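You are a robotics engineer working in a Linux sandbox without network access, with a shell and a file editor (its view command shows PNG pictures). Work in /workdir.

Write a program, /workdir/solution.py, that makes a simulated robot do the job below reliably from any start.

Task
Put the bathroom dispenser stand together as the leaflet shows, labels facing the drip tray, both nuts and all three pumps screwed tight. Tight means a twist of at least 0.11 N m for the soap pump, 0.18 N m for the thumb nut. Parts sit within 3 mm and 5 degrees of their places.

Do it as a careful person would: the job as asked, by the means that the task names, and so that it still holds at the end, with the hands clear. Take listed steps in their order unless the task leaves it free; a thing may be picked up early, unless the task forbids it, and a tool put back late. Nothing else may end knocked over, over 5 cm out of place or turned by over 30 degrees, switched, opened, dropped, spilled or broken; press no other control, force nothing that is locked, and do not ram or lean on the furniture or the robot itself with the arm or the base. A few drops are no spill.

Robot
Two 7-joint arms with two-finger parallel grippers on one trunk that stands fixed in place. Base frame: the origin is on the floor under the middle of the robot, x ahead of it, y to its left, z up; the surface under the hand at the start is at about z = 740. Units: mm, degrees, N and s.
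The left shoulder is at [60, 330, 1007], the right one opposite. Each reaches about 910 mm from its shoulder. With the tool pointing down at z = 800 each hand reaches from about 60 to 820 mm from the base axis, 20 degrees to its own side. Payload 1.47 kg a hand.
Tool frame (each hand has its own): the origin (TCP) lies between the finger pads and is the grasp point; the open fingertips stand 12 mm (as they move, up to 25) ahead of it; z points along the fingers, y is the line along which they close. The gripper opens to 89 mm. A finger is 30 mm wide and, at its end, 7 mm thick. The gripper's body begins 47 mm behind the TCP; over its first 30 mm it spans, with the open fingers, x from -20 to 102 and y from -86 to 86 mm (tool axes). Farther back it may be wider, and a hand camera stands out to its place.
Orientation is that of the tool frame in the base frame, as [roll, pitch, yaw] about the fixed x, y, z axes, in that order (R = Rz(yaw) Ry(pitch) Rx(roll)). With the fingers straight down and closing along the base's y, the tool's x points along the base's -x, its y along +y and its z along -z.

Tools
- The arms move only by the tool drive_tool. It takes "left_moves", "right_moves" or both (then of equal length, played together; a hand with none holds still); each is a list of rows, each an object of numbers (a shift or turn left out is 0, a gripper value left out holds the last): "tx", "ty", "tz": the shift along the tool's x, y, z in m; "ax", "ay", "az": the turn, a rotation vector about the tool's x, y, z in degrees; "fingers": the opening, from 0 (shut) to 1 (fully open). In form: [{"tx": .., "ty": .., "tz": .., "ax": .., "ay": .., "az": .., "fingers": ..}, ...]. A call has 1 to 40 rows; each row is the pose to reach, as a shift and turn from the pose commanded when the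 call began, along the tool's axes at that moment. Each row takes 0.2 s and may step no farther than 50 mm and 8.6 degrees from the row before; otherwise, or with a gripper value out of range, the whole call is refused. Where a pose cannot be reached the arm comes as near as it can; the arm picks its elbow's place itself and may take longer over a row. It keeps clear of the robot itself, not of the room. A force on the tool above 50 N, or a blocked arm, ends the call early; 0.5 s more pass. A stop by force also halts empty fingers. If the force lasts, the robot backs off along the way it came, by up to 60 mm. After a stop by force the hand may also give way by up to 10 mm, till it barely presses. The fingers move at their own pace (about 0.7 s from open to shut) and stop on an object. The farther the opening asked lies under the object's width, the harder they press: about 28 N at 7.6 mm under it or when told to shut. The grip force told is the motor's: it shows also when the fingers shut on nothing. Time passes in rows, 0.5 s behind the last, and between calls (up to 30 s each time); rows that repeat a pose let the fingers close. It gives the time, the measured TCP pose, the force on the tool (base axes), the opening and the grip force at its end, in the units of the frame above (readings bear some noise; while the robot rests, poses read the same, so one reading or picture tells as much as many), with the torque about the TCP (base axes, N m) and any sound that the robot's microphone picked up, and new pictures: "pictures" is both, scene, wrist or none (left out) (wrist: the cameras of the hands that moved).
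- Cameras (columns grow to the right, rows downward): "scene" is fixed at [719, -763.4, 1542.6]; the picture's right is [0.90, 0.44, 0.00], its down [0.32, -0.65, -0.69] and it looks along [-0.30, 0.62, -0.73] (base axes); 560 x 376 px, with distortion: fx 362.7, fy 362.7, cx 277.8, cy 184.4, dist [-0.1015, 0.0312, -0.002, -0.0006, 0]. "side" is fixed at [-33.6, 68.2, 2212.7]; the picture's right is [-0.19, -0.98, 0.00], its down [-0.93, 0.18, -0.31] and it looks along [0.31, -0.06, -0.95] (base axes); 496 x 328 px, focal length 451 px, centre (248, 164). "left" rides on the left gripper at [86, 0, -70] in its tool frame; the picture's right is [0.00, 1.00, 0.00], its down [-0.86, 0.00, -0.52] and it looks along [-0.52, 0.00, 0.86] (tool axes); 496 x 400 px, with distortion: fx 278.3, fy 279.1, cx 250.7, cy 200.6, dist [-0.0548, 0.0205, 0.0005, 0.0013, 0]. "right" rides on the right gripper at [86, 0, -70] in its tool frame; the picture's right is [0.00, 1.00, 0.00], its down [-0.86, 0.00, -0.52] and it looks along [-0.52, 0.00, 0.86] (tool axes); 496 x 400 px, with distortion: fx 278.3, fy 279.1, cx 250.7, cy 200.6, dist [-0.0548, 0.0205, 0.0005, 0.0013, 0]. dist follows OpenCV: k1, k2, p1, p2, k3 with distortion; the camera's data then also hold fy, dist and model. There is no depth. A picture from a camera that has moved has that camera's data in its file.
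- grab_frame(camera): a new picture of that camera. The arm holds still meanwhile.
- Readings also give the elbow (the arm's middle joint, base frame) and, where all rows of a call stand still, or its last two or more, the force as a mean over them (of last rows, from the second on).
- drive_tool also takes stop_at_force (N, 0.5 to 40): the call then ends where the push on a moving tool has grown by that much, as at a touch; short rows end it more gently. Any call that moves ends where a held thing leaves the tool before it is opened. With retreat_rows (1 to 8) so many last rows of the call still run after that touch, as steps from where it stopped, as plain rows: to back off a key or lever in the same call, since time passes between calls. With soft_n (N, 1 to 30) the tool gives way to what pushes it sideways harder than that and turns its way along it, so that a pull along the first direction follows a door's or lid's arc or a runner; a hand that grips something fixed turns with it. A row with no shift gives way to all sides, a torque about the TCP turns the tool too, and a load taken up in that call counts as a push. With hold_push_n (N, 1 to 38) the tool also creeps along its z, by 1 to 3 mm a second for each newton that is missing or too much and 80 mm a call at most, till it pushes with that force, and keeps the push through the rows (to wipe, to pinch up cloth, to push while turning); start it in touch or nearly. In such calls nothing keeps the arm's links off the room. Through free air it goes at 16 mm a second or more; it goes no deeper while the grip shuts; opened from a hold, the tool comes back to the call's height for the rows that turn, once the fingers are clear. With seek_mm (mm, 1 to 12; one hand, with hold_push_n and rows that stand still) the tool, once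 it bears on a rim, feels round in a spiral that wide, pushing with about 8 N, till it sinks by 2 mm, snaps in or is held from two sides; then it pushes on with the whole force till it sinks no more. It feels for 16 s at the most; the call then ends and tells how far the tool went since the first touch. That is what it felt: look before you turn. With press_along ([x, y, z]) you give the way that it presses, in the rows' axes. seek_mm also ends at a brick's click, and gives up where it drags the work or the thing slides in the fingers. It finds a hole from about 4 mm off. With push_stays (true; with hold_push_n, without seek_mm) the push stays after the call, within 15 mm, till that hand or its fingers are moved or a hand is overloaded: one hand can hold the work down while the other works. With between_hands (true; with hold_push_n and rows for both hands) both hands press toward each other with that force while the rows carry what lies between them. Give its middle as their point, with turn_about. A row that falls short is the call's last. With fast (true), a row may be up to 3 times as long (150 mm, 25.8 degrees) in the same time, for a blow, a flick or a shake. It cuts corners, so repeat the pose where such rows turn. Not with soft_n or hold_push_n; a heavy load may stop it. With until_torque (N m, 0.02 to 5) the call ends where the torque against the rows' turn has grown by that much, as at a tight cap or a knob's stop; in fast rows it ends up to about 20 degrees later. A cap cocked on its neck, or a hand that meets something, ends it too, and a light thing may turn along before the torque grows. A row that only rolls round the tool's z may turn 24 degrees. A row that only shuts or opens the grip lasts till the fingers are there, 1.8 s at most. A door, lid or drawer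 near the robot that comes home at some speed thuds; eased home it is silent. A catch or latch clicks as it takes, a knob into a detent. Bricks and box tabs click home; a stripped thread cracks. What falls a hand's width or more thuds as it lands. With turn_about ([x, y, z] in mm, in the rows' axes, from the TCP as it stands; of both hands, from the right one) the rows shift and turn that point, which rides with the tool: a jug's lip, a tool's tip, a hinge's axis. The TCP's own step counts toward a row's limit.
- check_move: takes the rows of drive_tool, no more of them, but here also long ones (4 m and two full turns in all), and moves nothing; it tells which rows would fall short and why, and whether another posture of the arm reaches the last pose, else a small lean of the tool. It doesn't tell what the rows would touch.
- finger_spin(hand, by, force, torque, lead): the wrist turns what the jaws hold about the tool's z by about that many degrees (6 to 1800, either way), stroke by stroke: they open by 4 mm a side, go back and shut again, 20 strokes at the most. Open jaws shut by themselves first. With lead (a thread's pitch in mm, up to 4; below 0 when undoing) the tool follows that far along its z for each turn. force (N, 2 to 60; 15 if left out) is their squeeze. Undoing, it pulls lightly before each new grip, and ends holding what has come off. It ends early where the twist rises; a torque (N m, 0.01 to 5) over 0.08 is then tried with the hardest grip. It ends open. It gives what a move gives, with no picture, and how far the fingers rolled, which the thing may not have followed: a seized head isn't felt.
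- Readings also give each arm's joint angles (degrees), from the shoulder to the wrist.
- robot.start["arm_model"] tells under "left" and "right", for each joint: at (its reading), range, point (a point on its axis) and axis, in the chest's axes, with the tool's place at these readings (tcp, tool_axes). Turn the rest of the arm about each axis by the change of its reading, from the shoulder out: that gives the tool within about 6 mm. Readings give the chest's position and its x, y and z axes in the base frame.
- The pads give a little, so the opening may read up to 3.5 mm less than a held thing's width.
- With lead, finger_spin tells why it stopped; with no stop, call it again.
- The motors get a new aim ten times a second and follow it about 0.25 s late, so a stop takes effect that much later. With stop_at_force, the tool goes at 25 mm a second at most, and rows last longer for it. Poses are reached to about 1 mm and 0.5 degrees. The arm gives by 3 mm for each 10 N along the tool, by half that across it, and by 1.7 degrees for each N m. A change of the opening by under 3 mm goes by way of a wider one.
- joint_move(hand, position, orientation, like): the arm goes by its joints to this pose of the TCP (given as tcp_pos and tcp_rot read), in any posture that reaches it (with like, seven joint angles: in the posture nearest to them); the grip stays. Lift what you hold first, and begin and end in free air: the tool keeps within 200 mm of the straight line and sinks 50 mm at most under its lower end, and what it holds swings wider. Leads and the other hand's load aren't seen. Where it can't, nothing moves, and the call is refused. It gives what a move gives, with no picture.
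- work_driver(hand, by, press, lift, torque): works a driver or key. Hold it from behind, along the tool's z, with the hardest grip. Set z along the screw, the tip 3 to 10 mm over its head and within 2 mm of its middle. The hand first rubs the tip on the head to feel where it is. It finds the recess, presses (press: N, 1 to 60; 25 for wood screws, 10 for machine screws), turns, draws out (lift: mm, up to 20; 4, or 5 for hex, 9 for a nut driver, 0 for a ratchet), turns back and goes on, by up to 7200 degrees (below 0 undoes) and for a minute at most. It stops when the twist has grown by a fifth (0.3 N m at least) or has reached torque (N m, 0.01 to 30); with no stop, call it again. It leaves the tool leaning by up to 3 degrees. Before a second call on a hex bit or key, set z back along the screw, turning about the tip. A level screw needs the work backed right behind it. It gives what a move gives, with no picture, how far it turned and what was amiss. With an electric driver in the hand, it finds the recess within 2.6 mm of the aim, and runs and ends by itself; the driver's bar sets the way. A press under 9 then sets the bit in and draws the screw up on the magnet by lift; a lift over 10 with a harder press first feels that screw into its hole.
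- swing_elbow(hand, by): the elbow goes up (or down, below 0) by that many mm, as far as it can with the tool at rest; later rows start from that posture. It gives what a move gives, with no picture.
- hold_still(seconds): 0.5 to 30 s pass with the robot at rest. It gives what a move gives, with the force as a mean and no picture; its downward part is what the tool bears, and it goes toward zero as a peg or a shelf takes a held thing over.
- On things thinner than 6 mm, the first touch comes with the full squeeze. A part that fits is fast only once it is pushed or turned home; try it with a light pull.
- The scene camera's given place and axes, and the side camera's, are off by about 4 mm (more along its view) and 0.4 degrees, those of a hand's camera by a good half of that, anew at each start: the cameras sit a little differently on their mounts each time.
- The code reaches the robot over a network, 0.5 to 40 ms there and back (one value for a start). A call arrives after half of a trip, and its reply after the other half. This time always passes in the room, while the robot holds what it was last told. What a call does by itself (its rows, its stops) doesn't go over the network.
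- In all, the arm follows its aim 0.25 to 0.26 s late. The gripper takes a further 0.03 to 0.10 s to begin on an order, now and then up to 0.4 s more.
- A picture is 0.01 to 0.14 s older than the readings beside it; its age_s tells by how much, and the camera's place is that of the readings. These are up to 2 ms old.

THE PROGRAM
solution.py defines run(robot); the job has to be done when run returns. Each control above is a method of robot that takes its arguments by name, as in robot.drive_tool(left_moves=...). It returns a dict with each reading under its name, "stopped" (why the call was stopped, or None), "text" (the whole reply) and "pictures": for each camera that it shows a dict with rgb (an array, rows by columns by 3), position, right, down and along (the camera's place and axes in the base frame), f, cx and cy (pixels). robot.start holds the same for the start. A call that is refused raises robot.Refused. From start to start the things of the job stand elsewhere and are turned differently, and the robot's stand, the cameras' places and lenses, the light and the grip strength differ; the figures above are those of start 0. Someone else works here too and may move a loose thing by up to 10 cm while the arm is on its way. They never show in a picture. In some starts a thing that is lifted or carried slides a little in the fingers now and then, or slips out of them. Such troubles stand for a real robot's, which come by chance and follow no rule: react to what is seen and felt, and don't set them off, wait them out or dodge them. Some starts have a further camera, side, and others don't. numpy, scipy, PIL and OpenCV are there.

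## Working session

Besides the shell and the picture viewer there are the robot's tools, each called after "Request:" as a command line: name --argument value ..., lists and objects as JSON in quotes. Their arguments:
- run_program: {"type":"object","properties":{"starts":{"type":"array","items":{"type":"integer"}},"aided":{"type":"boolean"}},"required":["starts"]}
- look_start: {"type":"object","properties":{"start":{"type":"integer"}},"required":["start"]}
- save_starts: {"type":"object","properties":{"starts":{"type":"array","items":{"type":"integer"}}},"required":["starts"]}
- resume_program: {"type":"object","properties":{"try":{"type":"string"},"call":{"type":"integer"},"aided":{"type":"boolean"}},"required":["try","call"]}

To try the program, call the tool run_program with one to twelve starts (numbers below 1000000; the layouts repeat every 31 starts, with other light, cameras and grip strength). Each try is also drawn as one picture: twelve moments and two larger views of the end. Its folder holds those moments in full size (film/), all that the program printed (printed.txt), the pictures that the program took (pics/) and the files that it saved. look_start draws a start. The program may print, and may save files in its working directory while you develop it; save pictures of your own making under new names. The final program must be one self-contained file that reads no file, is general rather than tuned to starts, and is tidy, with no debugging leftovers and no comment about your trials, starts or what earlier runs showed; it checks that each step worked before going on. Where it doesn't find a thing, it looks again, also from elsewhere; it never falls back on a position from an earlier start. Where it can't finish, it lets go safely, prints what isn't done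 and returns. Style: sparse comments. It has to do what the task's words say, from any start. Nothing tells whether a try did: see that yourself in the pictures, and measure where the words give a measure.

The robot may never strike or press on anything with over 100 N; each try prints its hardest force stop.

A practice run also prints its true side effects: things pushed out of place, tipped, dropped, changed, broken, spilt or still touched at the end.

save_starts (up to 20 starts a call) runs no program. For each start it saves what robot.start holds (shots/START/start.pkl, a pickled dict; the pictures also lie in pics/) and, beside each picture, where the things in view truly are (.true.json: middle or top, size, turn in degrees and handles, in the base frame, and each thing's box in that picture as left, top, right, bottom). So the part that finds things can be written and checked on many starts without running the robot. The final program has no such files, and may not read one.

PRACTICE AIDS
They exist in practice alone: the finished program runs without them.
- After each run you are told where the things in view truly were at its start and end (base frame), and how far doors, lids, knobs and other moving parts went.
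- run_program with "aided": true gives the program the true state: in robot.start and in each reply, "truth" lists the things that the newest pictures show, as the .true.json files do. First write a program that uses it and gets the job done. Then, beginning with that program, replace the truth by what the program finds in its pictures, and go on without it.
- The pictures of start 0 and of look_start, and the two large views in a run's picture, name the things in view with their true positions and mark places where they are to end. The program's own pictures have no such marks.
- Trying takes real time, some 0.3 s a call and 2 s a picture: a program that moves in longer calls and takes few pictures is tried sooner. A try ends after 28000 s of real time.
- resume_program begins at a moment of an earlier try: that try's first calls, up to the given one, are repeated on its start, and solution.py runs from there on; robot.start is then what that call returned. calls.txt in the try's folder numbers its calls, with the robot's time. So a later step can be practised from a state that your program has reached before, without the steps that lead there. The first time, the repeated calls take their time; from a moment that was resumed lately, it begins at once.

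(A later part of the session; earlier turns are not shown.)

```bash
cd /workdir; cat src/p5_room.py
```

```text
# ---------------------------------------------------------------- room to move
# Hands and arms are clouds of balls: rows of x, y, z and radius.

DOWN = frame(np.diag([-1.0, 1.0, -1.0]))
TRUNK_FRONT, AMPLE, SAG = 150.0, 30.0, 25.0


def box_balls(box, margin):
    radius = min(box.half.min(), 14)
    centres = box.mid + lattice(*[np.linspace(-s, s, int(np.ceil(1.6 * s / radius)) + 1) for s in box.half - radius])
    return np.c_[centres, np.full(len(centres), radius + margin)]


@functools.cache
def hand_balls(opening):
    tip, y = finger_reach(opening), opening / 2
    finger = np.vstack([box_balls(Box(15, (y, y + 6.5), (tip - 45, tip)), 0),
                        box_balls(Box(9, (y, y + 13), (tip - 45, tip - 12)), 0),
                        box_balls(Box(17, (y, y + 19), (tip - 52, tip - 38)), 2),
                        box_balls(Box(17, (20, 54 + 0.38 * opening), (-75, -40)), 3)])
    body = [Box((-25, 33), 52, (-150, -45)), Box((-56, -33), 18, (-115, -80)),
            Box((77, 112), 13, (-96, -64)), Box((37, 95), 13, (-128, -88))]
    wrist = [(0, 0, -back, 46) for back in (135, 165, 195, 225, 255)]
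    return np.vstack([finger, finger * [1, -1, 1, 1], *(box_balls(box, 5) for box in body), wrist])


def placed(poses, points):
    return points[:, :3] @ np.swapaxes(poses[..., :3, :3], -1, -2) + poses[..., None, :3, 3]


def shifted(pose, shifts):
    poses = np.tile(pose, (len(shifts), 1, 1))
    poses[:, :3, 3] += shifts
    return poses


def gaps(centres, radii, things, table=TABLE, trunk=TRUNK_FRONT, most=AMPLE):
    """How far each ball is from the things, the table and the trunk."""
    radii = np.broadcast_to(radii, centres.shape[:-1]).ravel()
    flat = centres.reshape(-1, 3)
    result = np.minimum(np.minimum(flat[:, 2] - table, flat[:, 0] - trunk) - radii, most)
    for thing in things:
        corners = apply(thing.pose, thing.bounds.corners)
        near = np.flatnonzero(flat[:, 2] - radii < corners[:, 2].max() + most)
        for k in (0, 1):
            near = near[np.abs(flat[near, k] - corners[:, k].mean()) - radii[near] < np.ptp(corners[:, k]) / 2 + most]
        if len(near):
            found = thing.distance(flat[near], radii[near] + most) - radii[near]
            result[near] = np.minimum(result[near], found)
    return result.reshape(centres.shape[:-1])


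def hand_gap(poses, opening, things, **limits):
    balls = hand_balls(round(opening))
    return gaps(placed(poses, balls), balls[:, 3], things, **limits).min(-1)


def arm_gap(arm, joints, things):
    links, chain = arm.chain.links(joints), arm.chain
    elbow, wrist = (placed(links[:, k], chain.points[k:k + 1]) for k in (3, 5))
    parts = np.linspace(0, 1, 8)[:, None]
    centres = elbow + parts * (wrist - elbow)
    return gaps(centres, 58, things, trunk=-np.inf).min(-1)


def strain(joints):
    """How awkward postures are; infinite where they are of no use."""
    bend, twist, pitch, roll = joints[..., 3], np.abs(joints[..., 4]), joints[..., 5], np.abs(joints[..., 6])
    cost = (ramp(bend, 65, 40) + 2 * ramp(twist, 50, 125) + ramp(pitch, 100, 128) + 1.5 * ramp(pitch, 25, 5)
            + ramp(roll, 130, 168))
    return np.where((twist < 125) & (pitch > -50) & (pitch < 128) & (roll < 168), cost, np.inf)


def way_length(a, b):
    return np.abs(a - b).max(-1) / 100


def slide(arm, joints, pose, way, opening, things, least):
    """The posture at the end of a straight shift of the hand; None where reach or room is lacking."""
    count = int(norm(way) / 9) + 1
    poses = shifted(pose, np.linspace(0, 1, count + 1)[1:, None] * way)
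    path = arm.chain.solve(poses, joints)
    if not np.isfinite(strain(path)).all() or np.abs(np.diff(np.vstack([joints, path]), axis=0)).max() > 9:
        return None
    if hand_gap(poses, opening, things).min() < least or arm_gap(arm, path, things).min() < 0:
        return None
    return path[-1]


def climb(arm, joints):
    """Postures that lift the hand in steps of 10 mm: straight up as far as the arm can, then from the shoulder."""
    pose, path = arm.chain.forward(joints[None])[0], [joints]
    step = np.degrees(10 / max(norm((pose[:3, 3] - arm.chain.shoulder)[:2]), 300))
    for posture in arm.chain.solve(shifted(pose, np.arange(10, 500, 10)[:, None] * UP), joints):
        if not np.isfinite(strain(posture)) or np.abs(posture - path[-1]).max() > 9:
            pitch = np.cos(np.radians(path[-1][4])) * (path[-1][5] < 125)
            posture = path[-1] + step * np.array([0, -1, 0, 0, 0, pitch, 0])
        path.append(posture)


def can_climb(arm, joints, opening, things):
    room = hand_gap(arm.chain.forward(climb(arm, joints)[:12]), opening, things)
    return room.min() > min(room[0], 8) - 1


def route(arm, end, things, floor):
    """Postures that lead to this one, as low as there is room, and the room at each."""
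    def room(path, sag=0):
        poses = arm.chain.forward(path)
        carried = AMPLE if load is None else gaps(placed(poses, load) - sag * UP, 0, things).min(-1)
        hand = hand_gap(poses, arm.opening if arm.held else arm.asked, things, table=floor)
        return np.minimum(np.minimum(hand, arm_gap(arm, path, things) + 10), carried)

    load = arm.held and apply(arm.held.local, arm.held.skin(10))
    climbs = [climb(arm, joints) for joints in (arm.posture, end)]
    heights = [arm.chain.forward(path[:1])[0, 2, 3] for path in climbs]
    for height in (0, 840, 880, 920, 960, 1000, 1050, 1120, 1200):
        up, down = (path[:max(0, int(height - z) // 10) + 1] for path, z in zip(climbs, heights))
        across = np.linspace(up[-1], down[-1], int(np.abs(up[-1] - down[-1]).max() / 2) + 2)
        rooms = [room(up), room(across, SAG), room(down)]
        done = np.linspace(0, 8 * np.abs(up[-1] - down[-1]).max(), len(across))
        needed = np.minimum(np.minimum(rooms[0][0] + 0.2 * done, rooms[2][0] + 0.2 * done[::-1]), 22)
        if np.all(rooms[1] > needed - 2) and all(gap.min() > min(gap[0], 8) - 2 for gap in rooms[::2]):
            return np.vstack([up, across, down[::-1]]), np.r_[rooms[0], rooms[1], rooms[2][::-1]]
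    return None


def camera_poses(point, distance, ways):
    """Tool poses that look at the point from these directions, with the point above the fingers in the picture."""
    return np.array([frame(aimed(-way, side * np.cross(UP, way)), point + distance * way) @ turn(x=-12)
                     for way in ways for side in (1, -1)]) @ inverse(CAMERA)


def directions(*rises):
    return np.vstack([circle(12) * np.cos(rise) + UP * np.sin(rise) for rise in np.radians(rises)])


# ---------------------------------------------------------------- plans for moving a thing

Margins = collections.namedtuple("Margins", "gap room")
ROOMY, NARROW, RELEASE = Margins(14, 0.8), Margins(7, -1.5), Margins(8, -1.5)


class Target:
    """Poses at which a thing may be set down, on a base or else on the table.

    Gates are the heights at which the hand lines up on the way down; slack is how high the thing may be let go,
    sink how far it goes down when it is screwed on.
    """

    def __init__(self, poses, base=None, gates=(), slack=4, sink=0, costs=0, from_above=False):
        self.local, self.base, self.gates, self.slack, self.sink = np.array(poses), base, gates, slack, sink
        self.costs, self.from_above, self.hover = costs + np.zeros(len(poses)), from_above, max((15, *gates)) + 28

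    @property
    def poses(self):
        return self.base.pose @ self.local if self.base else self.local

    def holds(self, thing):
        """Whether the thing is there already."""
        if thing.pose is None or self.base.pose is None:
            return False
        pose = min(self.poses, key=lambda pose: norm(rotation_between(pose, thing.pose)))
        off = apply(thing.pose, thing.spine) - apply(pose, thing.spine)
        return norm(off[:, :2]).max() < 5.5 and -2 - self.sink < off[:, 2].min() and off[:, 2].max() < 2


Grasp = collections.namedtuple("Grasp", "pose width cost")
Pick = collections.namedtuple("Pick", "arm grasp approach joints lift margins")
Place = collections.namedtuple("Place", "target index joints retreat")


@functools.cache
def grasps_of(kind):
    """The tool poses, in a thing's frame, that its holds allow."""
    thing, result = kind(pose=np.eye(4)), []
    for point, way, width, depths, cost in kind.holds:
        for rank, depth in enumerate(depths):
            poses = np.array([frame(aimed(-UP, side * np.cross(UP, way)), point) @ turn(y=lean)
                              @ shift(z=depth - finger_reach(width)) for side in (1, -1) for lean in range(0, 360, 15)])
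            centres = [(placed(poses, balls), balls[:, 3])
                       for balls in (hand_balls(round(width + gap)) for gap in (3, ROOMY.gap))]
            free = np.min([(thing.distance(c, 60) - radii).min(1) for c, radii in centres], 0) > 0.5
            result += [Grasp(pose, width, cost + 0.6 * rank) for pose in poses[free]]
    return result


def free_shifts(thing, ways, things, overlap):
    skin, parts = apply(thing.pose, thing.skin(6)), np.linspace(0, 1, 13)[1:, None, None]
    least = np.minimum(gaps(skin, 0, things, table=0), 0) - overlap
    return [way for way in ways if np.all(gaps(skin + parts * way, 0, things, table=0) > least)]


def exits(thing, things):
    """The shifts that draw a thing clear of its neighbours."""
    sideways = [110 * way + rise * UP for rise in (30, 8) for way in circle(16)]
    return free_shifts(thing, [45 * UP], things, 2.5) or free_shifts(thing, sideways, things, 2.5)


def plan_pick(arm, thing, grasp, things, lifts, margins):
    pose, opening, room = thing.pose @ grasp.pose, grasp.width + margins.gap, margins.room
    joints = arm.chain.solve(pose)
    if not np.isfinite(strain(joints[0])) or arm_gap(arm, joints, things)[0] < 0:
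        return None
    if min(hand_gap(pose, width, things) for width in (opening, grasp.width)) < room:
        return None
    lift = next((way for way in lifts if slide(arm, joints[0], pose, way, grasp.width, things, room - 0.3) is not None), None)
    for approach in (-75 * pose[:3, 2], 75 * UP, 75 * unit(UP - pose[:3, 2])) if lift is not None else ():
        standoff = slide(arm, joints[0], pose, approach, opening, things + [thing], room)
        if standoff is not None and can_climb(arm, standoff, opening, things + [thing]):
            return Pick(arm, grasp, approach, standoff, lift, margins)
    return None


def plan_place(arm, thing, grasp, target, index, things):
    set_down = copy.copy(thing)
    set_down.pose = target.poses[index]
    pose, opening = shift(z=target.slack / 2) @ set_down.pose @ grasp.pose, grasp.width + RELEASE.gap
    joints = arm.chain.solve(pose)
    if not np.isfinite(strain(joints[0])) or arm_gap(arm, joints, things)[0] < 0:
        return None
    hover = slide(arm, joints[0], pose, target.hover * UP, grasp.width, things, RELEASE.room)
    for retreat in (-60 * pose[:3, 2], 60 * UP, 60 * unit(UP - pose[:3, 2])) if hover is not None else ():
        clear = slide(arm, joints[0], pose, retreat, opening, things + [set_down], RELEASE.room)
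        if clear is not None and can_climb(arm, clear, opening, things + [set_down]):
            return Place(target, index, hover, retreat)
    return None


def pose_cost(poses, joints):
    """Favours an easy posture, a hand that points down and a camera that is not under it."""
    lean, camera = np.degrees(np.arccos(np.clip(-poses[..., 2, 2], -1, 1))), poses[..., 2, 0]
    return np.where(lean < 100, strain(joints) + lean / 40 + 2 * ramp(camera, -0.4, -0.9), np.inf)


def pick_options(arms, thing, things, margins):
    """Rows of arm, grasp, posture and cost for the likeliest ways to take a thing."""
    options, grasps = [], grasps_of(type(thing))
    for width in {grasp.width for grasp in grasps}:
        chosen = [grasp for grasp in grasps if grasp.width == width]
        poses = thing.pose @ np.array([grasp.pose for grasp in chosen])
        kept = np.flatnonzero(poses[:, 2, 2] < 0.15)
        kept = kept[hand_gap(poses[kept], width, []) > margins.room]
        room = np.minimum(*(hand_gap(poses[kept], width + gap, things, most=8) for gap in (0, margins.gap)))
        kept, room = kept[room > margins.room], room[room > margins.room]
        for arm in arms if len(kept) else ():
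            joints = arm.chain.solve(poses[kept])
            costs = pose_cost(poses[kept], joints) + way_length(joints, arm.joints) + 3 * ramp(room, 4, margins.room)
            options += [(arm, chosen[i], posture, cost + chosen[i].cost)
                        for i, posture, cost in zip(kept, joints, costs) if np.isfinite(cost)]
    return sorted(options, key=lambda option: option[3])[:4000 // max(1, len(arms))]


def pairings(options, target, things):
    """Pairs of an option's and a target pose's number, the likeliest first."""
    options, rows = options[:max(40, 9000 // len(target.local))], []
    for number, (arm, grasp, joints, cost) in enumerate(options):
        if not target.from_above or grasp.pose[2, 2] < -0.99:
            poses = shift(z=target.slack / 2) @ target.poses @ grasp.pose
            if poses[0, 2, 2] < 0.18 or target.base is None:
                ends = arm.chain.solve(poses)
                costs = cost + target.costs + pose_cost(poses, ends) + way_length(ends, joints)
                rows += [(costs[i], number, i, poses[i], grasp.width) for i in np.flatnonzero(np.isfinite(costs))]
    rows.sort(key=lambda row: row[0])
    for first in range(0, min(len(rows), 1500), 100):
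        batch = [(cost, number, i, hand_gap(pose, width + RELEASE.gap, things, most=8))
                 for cost, number, i, pose, width in rows[first:first + 100]]
        batch.sort(key=lambda row: row[0] + 3 * ramp(row[3], 5, RELEASE.room))
        yield from (row[1:3] for row in batch if row[3] > RELEASE.room)


def plan_move(arms, thing, target, things, margins=ROOMY, accept=lambda pose: True):
    """A pick and a place that bring the thing to the target, or None."""
    lifts = exits(thing, things) or [45 * UP] * (margins is NARROW)
    options = pick_options(arms, thing, things, margins) if lifts else []
    pick_for = functools.cache(lambda n: plan_pick(options[n][0], thing, options[n][1], things, lifts, margins))
    rejected = []
    for number, index in pairings(options, target, things):
        spine = apply(target.poses[index], thing.spine)
        pick = all(norm(spine - other).max() > 1 for other in rejected) and pick_for(number)
        place = pick and plan_place(pick.arm, thing, pick.grasp, target, index, things)
        if place and accept(target.poses[index]):
            return pick, place
        rejected += [spine] * bool(place)
        if len(rejected) > 9:
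            break
    return None


def free_spots(thing, things, area, liked, count=60):
    """A target of resting poses on the open table; liked gives a cost for each place."""
    spots = lattice(*(np.arange(low, high, 30) for low, high in area), (TABLE,))
    skin, poses, costs = thing.skin(30), [], []
    for rest, yaw in itertools.product(thing.set_downs, range(0, 360, 30)):
        turned = shifted(turn(z=yaw) @ rest, spots)
        points = placed(turned, skin)
        room = gaps(points, 0, things, table=0, most=60).min(1)
        inside = np.all((points[..., :2] > area[:, 0]) & (points[..., :2] < area[:, 1]), (1, 2))
        cost = np.where(inside & (room > 15), 3 * ramp(room, 60, 15) + liked(spots) - 4 * rest[2, 2], np.inf)
        best = np.argsort(cost)[yaw // 30 % 3:3 * count // (12 * len(thing.set_downs)):3]
        poses += [turned[i] for i in best if np.isfinite(cost[i])]
        costs += [cost[i] for i in best if np.isfinite(cost[i])]
    if not poses:
        raise Trouble(f"there is no room on the table for the {thing.name}")
    return Target(poses, costs=np.array(costs))


# ---------------------------------------------------------------- plans for dragging

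UPRIGHT_REACH, FRICTION_RADIUS = 684.0, 120.0


def fingertip_options(arms, spot, leans, things, least):
    """Rows of cost, arm, tool pose and posture that put the shut fingertips just over this spot, the best first."""
    tools = np.array([spot @ shift(z=10 + lean / 4) @ turn(*lean * way) @ turn(z=yaw) @ DOWN @ shift(z=8 - finger_reach(0))
                      for yaw in range(0, 360, 30) for lean in leans for way in circle(8 if lean else 1)])
    room = np.min([hand_gap(shift(z=height) @ tools, 0, things, most=8) for height in (60, 30, 15, 0)], 0)
    options = [(cost, arm, tool, posture) for arm in arms for joints in [arm.chain.solve(tools)]
               for cost, tool, posture, gap in zip(pose_cost(tools, joints), tools, joints, room)
               if np.isfinite(cost) and gap > least]
    return [option for option in sorted(options, key=lambda option: option[0])[:40]
            if slide(option[1], option[3], option[2], 70 * UP, 0, things, least) is not None]


def plan_nudge(arms, thing, things):
    """Arm, the pose of shut fingers on a thing's top, and a pull that brings it where it can be taken."""
    def room(pull):
        return gaps(skin[skin[:, 2] > thing.middle[2]] + pull, 0, things, table=0).mean() - norm(pull) / 30

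    def takeable(pull):
        moved = copy.copy(thing)
        moved.pose = shift(*pull) @ thing.pose
        lifts = exits(moved, things)
        return any(plan_pick(arm, moved, grasp, things, lifts, NARROW)
                   for arm, grasp, *_ in pick_options(arms, moved, things, NARROW)[:10])

    skin, middle = apply(thing.pose, thing.skin(6)), apply(thing.pose, thing.holds[0][0])
    above = np.r_[middle[:2], TABLE + 300]
    top = above - UP * min(thing.entry(above, -UP[None])[0], above[2] - middle[2])
    options = [] if takeable(np.zeros(3)) else fingertip_options(arms, shift(*top), (0, 15, 30, 45), things, 0)
    pulls = free_shifts(thing, [far * way for far in (12, 30, 60, 130) for way in circle(16)], things, 3.5)
    for pull in filter(takeable, sorted(pulls, key=room, reverse=True) if options else ()):
        for _, arm, tool, joints in options:
            if slide(arm, joints, tool, pull, 0, things, 0) is not None:
                return arm, tool, pull
    return None


def spare_reach(arms, poses):
    """The reach left to an upright hand at the farthest place where something is screwed on."""
    places = placed(poses, lattice(SOCKETS + POSTS, (ROW,), (0,)))[..., :2]
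    return UPRIGHT_REACH - np.min([norm(places - arm.chain.shoulder[:2]) for arm in arms], 0).max(-1)


def dragged(pose, hook, pulls, steps=8):
    """The stand's poses along the way, for each straight pull at this point of it."""
    poses = [np.tile(pose, (len(pulls), 1, 1))]
    for _ in range(steps):
        lever = poses[-1][:, :3, :3] @ hook
        angles = np.cross(lever, pulls / steps)[:, 2] / (FRICTION_RADIUS ** 2 + hook @ hook)
        moved = about(UP, np.zeros(3), np.degrees(angles)) @ poses[-1]
        moved[:, :3, 3] = poses[-1][:, :3, 3] + lever + pulls / steps - moved[:, :3, :3] @ hook
        poses.append(moved)
    return np.stack(poses, 1)


def plan_drag(arms, stand, things, area):
    """Arm, hooked tool pose, pull, the stand's poses on the way and the loose things that are in it."""
    def clear_of_posts(tool, pull, poses):
        tools = shifted(tool, np.outer(np.linspace(0, 1, len(poses)), pull) + 17 * unit(pull) - 2 * UP)
        balls = placed(np.linalg.inv(poses) @ tools, hand_balls(0))
        return all((post.distance(balls) - hand_balls(0)[:, 3]).min() > 4 for post in stand.solids[5:])

    pulls = lattice(np.arange(-260, 41, 20), np.arange(-280, 281, 20), (0,))
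    rim, fixed, options = Box(142, 55, (6, 6.1)).skin(20)[::2], [t for t in things if not t.loose], []
    for socket in SOCKETS:
        hooks = fingertip_options(arms, stand.pose @ shift(socket, ROW, PLATE), (0, 10, 20), fixed + [stand], 1.5)
        poses = dragged(stand.pose, np.array([socket, ROW, 0]), pulls)
        spare, over_edge = spare_reach(arms, poses[:, -1]), area[0, 0] - placed(poses[:, -1], rim)[..., 0].min(1)
        gain = spare > min(0, spare_reach(arms, stand.pose) + 40)
        for i in np.flatnonzero(gain & (over_edge < 45)) if hooks else ():
            swept = placed(poses[i], rim)
            close = [t for t in things if gaps(swept[1:], 0, [t], table=0).min()
                     < min(25 if isinstance(t, Bottle) else 12, gaps(swept[0], 0, [t], table=0).min() - 1)]
            if all(t.loose for t in close):
                cost = (hooks[0][0] + norm(pulls[i]) / 100 + sum(1 + norm(t.bounds.half) / 40 for t in close)
                        + 2 * ramp(spare[i], 30, 0) + 12 * ramp(spare[i], 0, -120) + 4 * ramp(over_edge[i], 10, 45))
                options.append((cost, hooks, pulls[i], poses[i], close))
    for _, hooks, pull, poses, close in sorted(options, key=lambda option: option[0])[:150]:
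        rest = [t for t in things if t not in close]
        for _, arm, tool, joints in hooks:
            ways = (pull + 22 * unit(pull), 70 * UP)
            if clear_of_posts(tool, pull, poses) and all(
                    slide(arm, joints, tool, way, 0, rest, 4) is not None for way in ways):
                return arm, tool, pull, poses, close
    return None
```

```bash
cd /workdir; cat src/p3_fit.py
```

```text
# ---------------------------------------------------------------- pictures

CAMERA = frame(aimed((-0.517, 0, 0.856), (0, 1, 0)), (85.6, 0, -70.4))


class View:
    """A picture without distortion. Its camera's mount error is shared, and is refined in place."""

    def __init__(self, picture, mount, tool=None, opening=0, table_from=440):
        self.focal = np.array([picture["f"], picture.get("fy", picture["f"])])
        self.centre = np.array([picture["cx"], picture["cy"]])
        rgb = np.asarray(picture["rgb"])
        self.size = np.array(rgb.shape[1::-1])
        matrix = np.vstack([np.c_[np.diag(self.focal), self.centre], UP])
        maps = cv2.initUndistortRectifyMap(matrix, np.array(picture.get("dist", np.zeros(5)), float), None,
                                           matrix, tuple(self.size), cv2.CV_32FC1)
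        straight = cv2.remap(rgb.astype(np.float32), *maps, cv2.INTER_CUBIC, borderMode=cv2.BORDER_REPLICATE)
        self.smooth = cv2.GaussianBlur(np.maximum(straight, 0), (0, 0), 0.6)
        place = picture["position"] if tool is None else apply(tool, CAMERA[:3, 3])
        self.given = frame(aimed(picture["along"], picture["right"]), place)
        self.mount, self.tool, self.table_from = mount, tool, table_from
        self.free = np.zeros(rgb.shape[:2], np.float32)
        self.free[3:-3, 3:-3] = 1
        if tool is not None:
            for hull in finger_hulls(opening):
                self.paint(self.free, apply(tool, hull), 0, grow=3)

    @property
    def pose(self):
        return self.given @ shift(*self.mount[:3]) @ turn(*self.mount[3:])

    @property
    def eye(self):
        return self.pose[:3, 3]

    def project(self, points):
        local = apply(inverse(self.pose), points)
        return local[..., :2] / np.maximum(local[..., 2:], 5) * self.focal + self.centre

    def rays(self, pixels):
        flat = (np.asarray(pixels, float) - self.centre) / self.focal
        return unit(np.concatenate([flat, np.ones_like(flat[..., :1])], -1)) @ self.pose[:3, :3].T

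    def paint(self, image, corners, value, grow=0):
        hull = cv2.convexHull(np.round(self.project(corners) * 8).astype(np.int32))
        cv2.fillConvexPoly(image, hull, value, shift=3)
        if grow:
            cv2.polylines(image, [hull], True, value, 2 * grow, shift=3)

    def tones(self):
        """Logarithms of the colours, with the table's as zero."""
        def terms(pixels):
            u, v = np.moveaxis(pixels / self.size * 2 - 1, -1, 0)
            return np.stack([1 + 0 * u, u, v, u * u, u * v, v * v], -1)

        logs = np.log(self.smooth + 2)
        pixels = self.project(lattice(np.arange(self.table_from, 1000, 6), np.arange(-550, 550, 6), (TABLE,)))
        pixels = pixels[sample(self.free, pixels) > 0.5]
        if len(pixels) < 300:
            return logs - np.median(logs, (0, 1))
        values, basis = sample(logs, pixels), terms(pixels)
        light = np.vstack([np.median(values, 0), np.zeros((5, 3))])
        for width in (0.2, 0.12, 0.08):
            miss = values - basis @ light
            weighted = basis.T * np.exp(-(miss.mean(1) / width) ** 2 - (np.ptp(miss, axis=1) / 0.05) ** 2)
            stiff = np.diag([1e-6] + [0.004 * len(pixels)] * 5)
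            light = np.linalg.solve(weighted @ basis + stiff, weighted @ values)
        return logs - terms(np.dstack(np.meshgrid(*map(np.arange, self.size)))) @ light

    def shades(self):
        red, green, blue = np.moveaxis(self.tones().astype(np.float32), -1, 0)
        light, chroma = (red + green + blue) / 3, np.hypot(red - green, green - blue)
        hue, vivid = np.degrees(np.arctan2(green - blue, red - green)), ramp(chroma, 0.12, 0.22)
        dark = ramp(light, -0.35, -0.65) * ramp(chroma, 0.35, 0.22)
        sharp = cv2.GaussianBlur(np.abs(light - cv2.GaussianBlur(light, (0, 0), 2)), (0, 0), 1.5)
        ridge = light - cv2.morphologyEx(light, cv2.MORPH_OPEN, cv2.getStructuringElement(cv2.MORPH_ELLIPSE, (11, 11)))
        grey = 1 - cv2.dilate(np.maximum(vivid, cv2.blur(ramp(light, -0.8, -1.1), (5, 5))), np.ones((5, 5)))
        shades = {name: vivid * ramp(np.abs(hue - middle), width + 5, width - 3) for name, middle, width in
                  (("green", 140, 30), ("brown", 30, 19), ("wood", 53, 10), ("brass", 76, 13))}
        shades.update(dark=dark, light=1 - dark, white=ramp(light, 0.05, 0.25) * (1 - vivid),
                      cream=ramp(cv2.blur(red - blue, (3, 3)), 0.01, 0.05) * (1 - vivid),
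                      steel=ramp(sharp, 0.015, 0.06) * grey,
                      plain=ramp(sharp, 0.05, 0.015) * (1 - vivid) * ramp(np.abs(light), 0.6, 0.25),
                      tube=cv2.dilate(ramp(ridge, 0.06, 0.22) * ramp(light, -0.7, -0.1), np.ones((2, 2))))
        shades["not cream"] = 1 - shades["cream"] * shades["white"]
        return shades

    def depths(self, things):
        """How far from the eye the nearest of these things is, at each pixel."""
        pixels = np.dstack(np.meshgrid(*(np.arange(1, size, 3) for size in self.size)))
        rays = self.rays(pixels).reshape(-1, 3)
        depths = np.min([np.full(len(rays), 9999)] + [thing.entry(self.eye, rays) for thing in things], 0)
        return cv2.resize(depths.reshape(pixels.shape[:2]).astype(np.float32), tuple(self.size),
                          interpolation=cv2.INTER_NEAREST)

    def sees(self, points, blockers):
        seen = sample(self.free, self.project(points)) > 0.9
        for thing in blockers:
            if seen.any():
                seen[seen] = ~thing.hides(self.eye, points[seen])
        return seen


def sample(image, pixels):
    shape = pixels.shape[:-1]
    flat = pixels.reshape(-1, 2).astype(np.float32)
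    padded = np.pad(flat, ((0, 256 - len(flat) % 256), (0, 0))).reshape(-1, 256, 2)
    values = cv2.remap(image, padded, None, cv2.INTER_LINEAR).reshape(-1, *image.shape[2:])
    return values[:len(flat)].reshape(shape + image.shape[2:])


class EdgeMatch:
    """The steps in brightness or colour that lie across a thing's visible edges in one view."""

    def __init__(self, thing, view, blockers, reach, own=False):
        pose = view.pose
        eye = pose[:3, 3]
        rows = thing.outline(eye, max(1.5, 4 * norm(thing.middle - eye) / view.focal[0]))
        if own:
            rows = rows[~thing.hides(eye, rows[:, :3])]
        else:
            rows = rows[view.sees(rows[:, :3], [thing] + [b for b in blockers if b is not thing])]
        self.points, normals, tones = rows[:, :3], rows[:, 3:6], rows[:, 6:]
        local, local_normals = apply(inverse(pose), self.points), normals @ pose[:3, :3]
        across = unit(local_normals[:, :2])
        scale = (view.focal[0] / local[:, 2] / norm(local_normals[:, :2]))[:, None]
        lever = np.radians(np.cross(self.points - thing.pose[:3, 3], normals))
        self.by_pose = scale * np.c_[normals, lever]
        self.by_mount = -scale * np.c_[local_normals, np.radians(np.cross(local, local_normals))]

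        pitch = 0.7
        steps = np.arange(-reach - 2, reach + 2.01, pitch)
        pixels = view.project(self.points)[:, None] + steps[:, None] * across[:, None]
        along = across[:, None, ::-1] * [1, -1]
        profile = np.mean([sample(view.smooth, pixels + k * along) for k in (-1.2, 0, 1.2)], 0)
        slope = (profile[:, 2:] - profile[:, :-2]) / (2 * pitch) / (profile.mean(1, keepdims=True) + 30)
        size = norm(slope) / np.sqrt(3) * (tones * slope.sum(-1) <= 0)
        before, at, after = size[:, :-2], size[:, 1:-1], size[:, 2:]
        peak = (at > before) & (at >= after)
        if not own:
            peak &= sample(view.free, pixels[:, 2:-2]) > 0.5
        self.offsets = steps[2:-2] + pitch * 0.5 * (before - after) / np.minimum(before - 2 * at + after, -1e-9) * peak
        self.strength = peak * at ** 2 / (at ** 2 + 0.04 ** 2)

    def support(self, width=1.0):
        return np.max(self.strength * np.exp(-0.5 * (self.offsets / width) ** 2), 1, initial=0)

    def pull(self, moved, width):
        misses = self.offsets - moved[:, None]
        weights = self.strength * np.exp(-0.5 * (misses / width) ** 2)
        total = weights.sum(1)
        return (weights * self.offsets).sum(1) / (total + 1e-9), total / (total + 0.15)


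def freedom(shifts, turns, axes=np.eye(3)):
    """How far a pose may be off along and about these axes, as a basis of twists."""
    return np.kron(np.eye(2), axes) * np.r_[shifts, turns]


FLAT = freedom((20, 20, 0), (0, 0, 15))
TUMBLED = freedom((10, 10, 6), (10, 10, 10))
MOUNT_SPREAD = np.array([2.0, 2.0, 2.0, 0.2, 0.2, 0.2])


def fit(thing, views, blockers, basis=FLAT, widths=(4, 2, 1)):
    """Moves the thing till its edges meet those in the views; gives the part of them that is borne out."""
    total = np.zeros(basis.shape[1])
    for width in widths:
        matches = [EdgeMatch(thing, view, blockers, 2.5 * width) for view in views]
        step = np.zeros_like(total)
        for _ in range(8):
            normal, right = np.eye(len(step)), -total
            for match in matches:
                jacobian = match.by_pose @ basis
                target, weight = match.pull(jacobian @ step, width)
                weighted = jacobian.T * weight / (1 + width) ** 2
                normal, right = normal + weighted @ jacobian, right + weighted @ target
            step = np.linalg.solve(normal, right)
        thing.pose, total = nudged(thing.pose, basis @ step), total + step
    return edge_support(thing, views, blockers)


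def best_fit(thing, variants, views, blockers, *fitting):
    results = []
    for thing.pose in variants:
        results.append((fit(thing, views, blockers, *fitting), evidence(thing, views, blockers), thing.pose))
    score, _, thing.pose = max(results, key=lambda result: result[1])
    return score


def edge_shares(thing, views, blockers):
    return np.concatenate([EdgeMatch(thing, view, blockers, 2).support() for view in views])


def edge_support(thing, views, blockers):
    shares = edge_shares(thing, views, blockers)
    return shares.sum() / (len(shares) + 5)


def evidence(thing, views, blockers):
    """How much more of its edges is borne out than chance would give."""
    return np.sum(edge_shares(thing, views, blockers) - 0.25)


def calibrate(things, views, blockers, fingers=(), widths=(2, 1.2, 0.8, 0.8)):
    """Refines the cameras' mounts together with the poses of things that stand on the table."""
    mounts = list({id(view.mount): view.mount for view in views}.values())
    count = 6 * (len(things) + len(mounts))
    slot = {id(item): slice(6 * i, 6 * i + 6) for i, item in enumerate(list(things) + mounts)}
    for width in widths:
        pairs = [(t, v, EdgeMatch(t, v, blockers, 2.5 * width)) for t in things for v in views]
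        pairs += [(None, v, EdgeMatch(ShutFingers(v.tool), v, (), 4 * width, own=True)) for v in fingers]
        step = np.zeros(count)
        for _ in range(8):
            normal, right = np.eye(count), np.zeros(count)
            for mount in mounts:
                right[slot[id(mount)]] = -mount / MOUNT_SPREAD
            for thing, view, match in pairs:
                jacobian = np.zeros((len(match.points), count))
                jacobian[:, slot[id(view.mount)]] = match.by_mount * MOUNT_SPREAD
                if thing:
                    jacobian[:, slot[id(thing)]] = match.by_pose @ FLAT
                target, weight = match.pull(jacobian @ step, width if thing else 1.5 * width)
                weighted = jacobian.T * weight / (1 + width) ** 2
                normal, right = normal + weighted @ jacobian, right + weighted @ target
            step = np.linalg.solve(normal, right)
        for thing in things:
            thing.pose = nudged(thing.pose, FLAT @ step[slot[id(thing)]])
        for mount in mounts:
            mount += MOUNT_SPREAD * step[slot[id(mount)]]


def shade_support(thing, views, blockers):
    """How well the views show the thing's shades where it is thought to be."""
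    others, result = [b for b in blockers if b is not thing], 1.0
    for shade, points in thing.probes:
        points = apply(thing.pose, points)
        values = np.concatenate([sample(v.shades[shade], v.project(points))[v.sees(points, others)] for v in views])
        result *= (values.sum() + 0.3) / (len(values) + 1)
    return result ** (1 / len(thing.probes))


def support(thing, views, blockers):
    return edge_support(thing, views, blockers) * np.sqrt(shade_support(thing, views, blockers))


def likely_poses(thing, rests, views, known, region, count, doubt):
    """Where in the region, in which of these rests and how turned the thing best meets its probes.

    Doubt is the weight, counted in views, that speaks against every place.
    """
    step = 3 if thing.bounds.half.max() < 60 else 5
    margin = int(norm(thing.bounds.half) / step) * 2 + 12
    xs, ys = (np.arange(low - margin * step, high + margin * step, step) for low, high in region)
    grid = np.stack(np.meshgrid(xs, ys, 0, indexing="ij"), -1)[:, :, 0]
    usable = [view.free.copy() for view in views]
    for view, mask in zip(views, usable):
        for other in known:
            if other.colour in (thing.colour, "white") or (other.colour, thing.colour) == ("wood", "brown"):
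                for solid in other.solids:
                    view.paint(mask, apply(other.pose, solid.corners), 0, grow=1)

    depths = [view.depths(known) for view in views]

    @functools.cache
    def layer(shade, level):
        total, weight, points = 0.1, doubt, grid + (TABLE + 5 * level) * UP
        for view, mask, depth in zip(views, usable, depths):
            pixels = view.project(points).astype(np.float32)
            seen = cv2.remap(mask if shade == thing.colour else view.free, pixels, None, cv2.INTER_NEAREST)
            seen *= cv2.remap(depth, pixels, None, cv2.INTER_NEAREST) > norm(points - view.eye) - 10
            total = total + seen * cv2.remap(view.shades[shade], pixels, None, cv2.INTER_LINEAR)
            weight = weight + seen
        return total / weight

    def strip(image, i, j):
        return image[margin + i:len(xs) - margin + i, margin + j:len(ys) - margin + j]

    floor = np.full(grid.shape[:2], TABLE)
    for other in known:
        for solid in other.solids:
            corners = apply(other.pose, solid.corners)
            hull = cv2.convexHull(((corners[:, :2] - grid[0, 0, :2]) / step).astype(np.int32)[:, ::-1].copy())
            floor = np.maximum(floor, cv2.fillConvexPoly(np.zeros_like(floor), hull, corners[:, 2].max()))
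    floor = strip(ndimage.maximum_filter(floor, 2 * int(norm(thing.bounds.half) / step) + 1), 0, 0)

    poses, best = [], np.zeros(floor.shape, np.float32)
    which = np.zeros(best.shape, int)
    for rest in rests:
        period = thing.period if rest[2, 2] > 0.999 else 360
        borne = floor > TABLE + apply(rest, thing.skin(10))[:, 2].min() - 15
        for yaw in np.arange(0, period, thing.yaw_step) if borne.any() else ():
            poses.append(turn(z=yaw) @ rest)
            score = borne
            for shade, points in thing.probes:
                cells = np.round(apply(poses[-1], points) / [step, step, 5]).astype(int).tolist()
                score = score * sum(strip(layer(shade, k), i, j) for i, j, k in cells) / len(cells)
            which[score > best], best = len(poses) - 1, np.maximum(best, score)
    peaks = np.argwhere((best == ndimage.maximum_filter(best, 7)) & (best > 0.2 ** len(thing.probes)))
    peaks = sorted(map(tuple, peaks), key=lambda cell: -best[cell])[:count]
    return [shift(*(strip(grid, 0, 0)[cell] + TABLE * UP)) @ poses[which[cell]] for cell in peaks]


def spout_turns(pump, views, blockers):
    """The two turns of a pump about its axis that put the spout on something dark."""
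    poses = [pump.pose @ turn(z=roll) for roll in range(0, 360, 10)]
    tips = np.array([apply(pose, lattice((0,), (-20, -25, -30), (96,))) for pose in poses])
    dark = sum(sample(view.shades["dark"] * view.free, view.project(tips)).sum(1) for view in views)
    room = [tips[..., 2] - TABLE] + [other.distance(tips) for other in blockers if other is not pump]
    dark = (dark + 0.1) * (np.min(room, (0, 2)) > -3)
    dark = dark * (dark >= ndimage.maximum_filter1d(dark, 7, mode="wrap"))
    return [poses[i] for i in np.argsort(-dark)[:2]]


def settle(thing, views, blockers):
    """Fits the thing from where it roughly is; gives how well edges and shades bear the result out."""
    if isinstance(thing, Pump):
        fit(thing, views, blockers, TUMBLED, (6, 3))
        best_fit(thing, spout_turns(thing, views, blockers), views, blockers, TUMBLED, (3, 1.5, 1))
    else:
        moves, basis = (thing.mistaken_for, FLAT) if thing.flat else (thing.rolled, TUMBLED)
        best_fit(thing, [thing.pose] + [thing.pose @ move for move in moves], views, blockers, basis, (6, 3, 1.5, 1))
    return support(thing, views, blockers)


def settle_upright(thing, poses, views, blockers):
    """Fits the thing in a seat, where it can only shift and turn a little."""
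    if isinstance(thing, Pump):
        thing.pose = poses[0]
        poses = spout_turns(thing, views, blockers)
    basis = freedom((1.5, 1.5, 1), (0, 0, 15 if isinstance(thing, Pump) else 2))
    best_fit(thing, poses, views, blockers, basis, (4, 2, 1))
    return support(thing, views, blockers)


def in_seat(thing, views, blockers):
    """Refines the pose of a thing that is taken to be in its seat; False if the views don't bear that out."""
    height, score = thing.pose[2, 3], settle_upright(thing, [thing.pose], views, blockers)
    seated, backing = thing.pose, evidence(thing, views, blockers)
    fit(thing, views, blockers, TUMBLED)
    askew = not thing.seated and evidence(thing, views, blockers) > 1.3 * backing
    thing.pose = seated
    return thing.seated and not askew and score > 0.8 * thing.sure and abs(seated[2, 3] - height) < 2.8


def unsteadiness(thing, known):
    """From 0 to 1, as the thing would float, or be sunk in the table or in another thing."""
    skin = apply(thing.pose, thing.skin(6))
    solid = [other for other in known if not (isinstance(other, Bottle) and isinstance(thing, (Bar, Pump)))]
    return ramp(max(gaps(skin, 0, known).min(), -np.percentile(gaps(skin, 0, solid), 3)), 2, 8)


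def search(thing, views, known, region):
    """Puts the thing where the views show it best, resting on the table; gives how sure that is."""
    results = [(0, None)]
    for thing.pose in likely_poses(thing, thing.rests, views, known, region, 6, 0.3):
        showing = [view for view in views if view.sees(thing.corners, ()).any()]
        if showing:
            score = settle(thing, showing, known + thing.riders)
            core = apply(thing.pose, [solid.mid for solid in thing.solids[:2]])
            if all(other.distance(core).min() > -1 for other in known):
                results.append((score, thing.pose))
    score, thing.pose = max(results, key=lambda result: result[0])
    return score


def search_fallen(thing, views, known, region):
    """The same for a thing that may lie anyhow, on others or in its seat, which takes two views to tell."""
    def judged(liking=1.0):
        shown = sum(view.sees(apply(thing.pose, thing.probes[0][1]), known).mean() for view in views)
        trust = liking * ramp(shown, 0.7, 1.6) * (1 - 0.6 * unsteadiness(thing, known))
        rank = evidence(thing, views, known) * shade_support(thing, views, known) ** 0.3
        return trust * rank, trust * support(thing, views, known), thing.pose

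    rough, results = [], [(0, 0, None)]
    poses = likely_poses(thing, thing.rests, views, known, region, 3, 1)
    poses += likely_poses(thing, thing.tumbles(), views, known, region, 6, 1.5)
    if thing.target is not None:
        seat = thing.target.poses[0]
        for depth in {0, thing.target.sink / 2, thing.target.sink}:
            settle_upright(thing, [shift(z=-depth) @ seat], views, known)
            results.append(judged(1.3 if thing.seated else 1))
        poses += [shift(z=4) @ seat] + [shift(z=10) @ seat @ turn(z=yaw) @ turn(x=20) for yaw in range(0, 360, 90)]
    for thing.pose in poses:
        if thing.flat:
            settle(thing, views, known)
            results.append(judged(1.07))
        fit(thing, views, known, TUMBLED, (6, 3, 1.5))
        rough.append(judged())
    for *_, thing.pose in sorted(rough, key=lambda result: -result[0])[:3]:
        settle(thing, views, known)
        results.append(judged())
    _, score, thing.pose = max(results, key=lambda result: result[0])
    return score


def find_label(bottle, blockers):
    """Turns the bottle's frame so that -y is the labelled face; else gives the faces that are still in doubt."""
    others, contrasts = [b for b in blockers if b is not bottle], np.full(4, np.nan)
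    faces = np.array([bottle.pose @ turn(z=90 * side) for side in range(4)])
    blank_heights = (10, 16, 22) if bottle.flat else (85, 87, 89)
    for side, face in enumerate(faces):
        label, blank = (apply(face, lattice((-8, 0, 8), (-21.8,), z)) for z in ((40, 48, 62, 70), blank_heights))
        best = 0.22
        for view in bottle.views:
            facing = unit(label.mean(0) - view.eye) @ face[:3, 1]
            seen = [points[view.sees(points, others)] for points in (label, blank)]
            if facing > best and min(map(len, seen)) > 3:
                inner, outer = (np.median(np.log(sample(view.smooth, view.project(p)) + 2).mean(1)) for p in seen)
                contrasts[side], best = (outer - inner) * (1 if bottle.colour == "cream" else -1), facing
    likely = contrasts > 0.6 if np.any(contrasts > 0.6) else ~(contrasts < 0.4)
    if likely.sum() == 1:
        bottle.pose, bottle.label_found = faces[likely][0], True
    return -faces[likely if likely.any() else ~likely, :3, 1]
```

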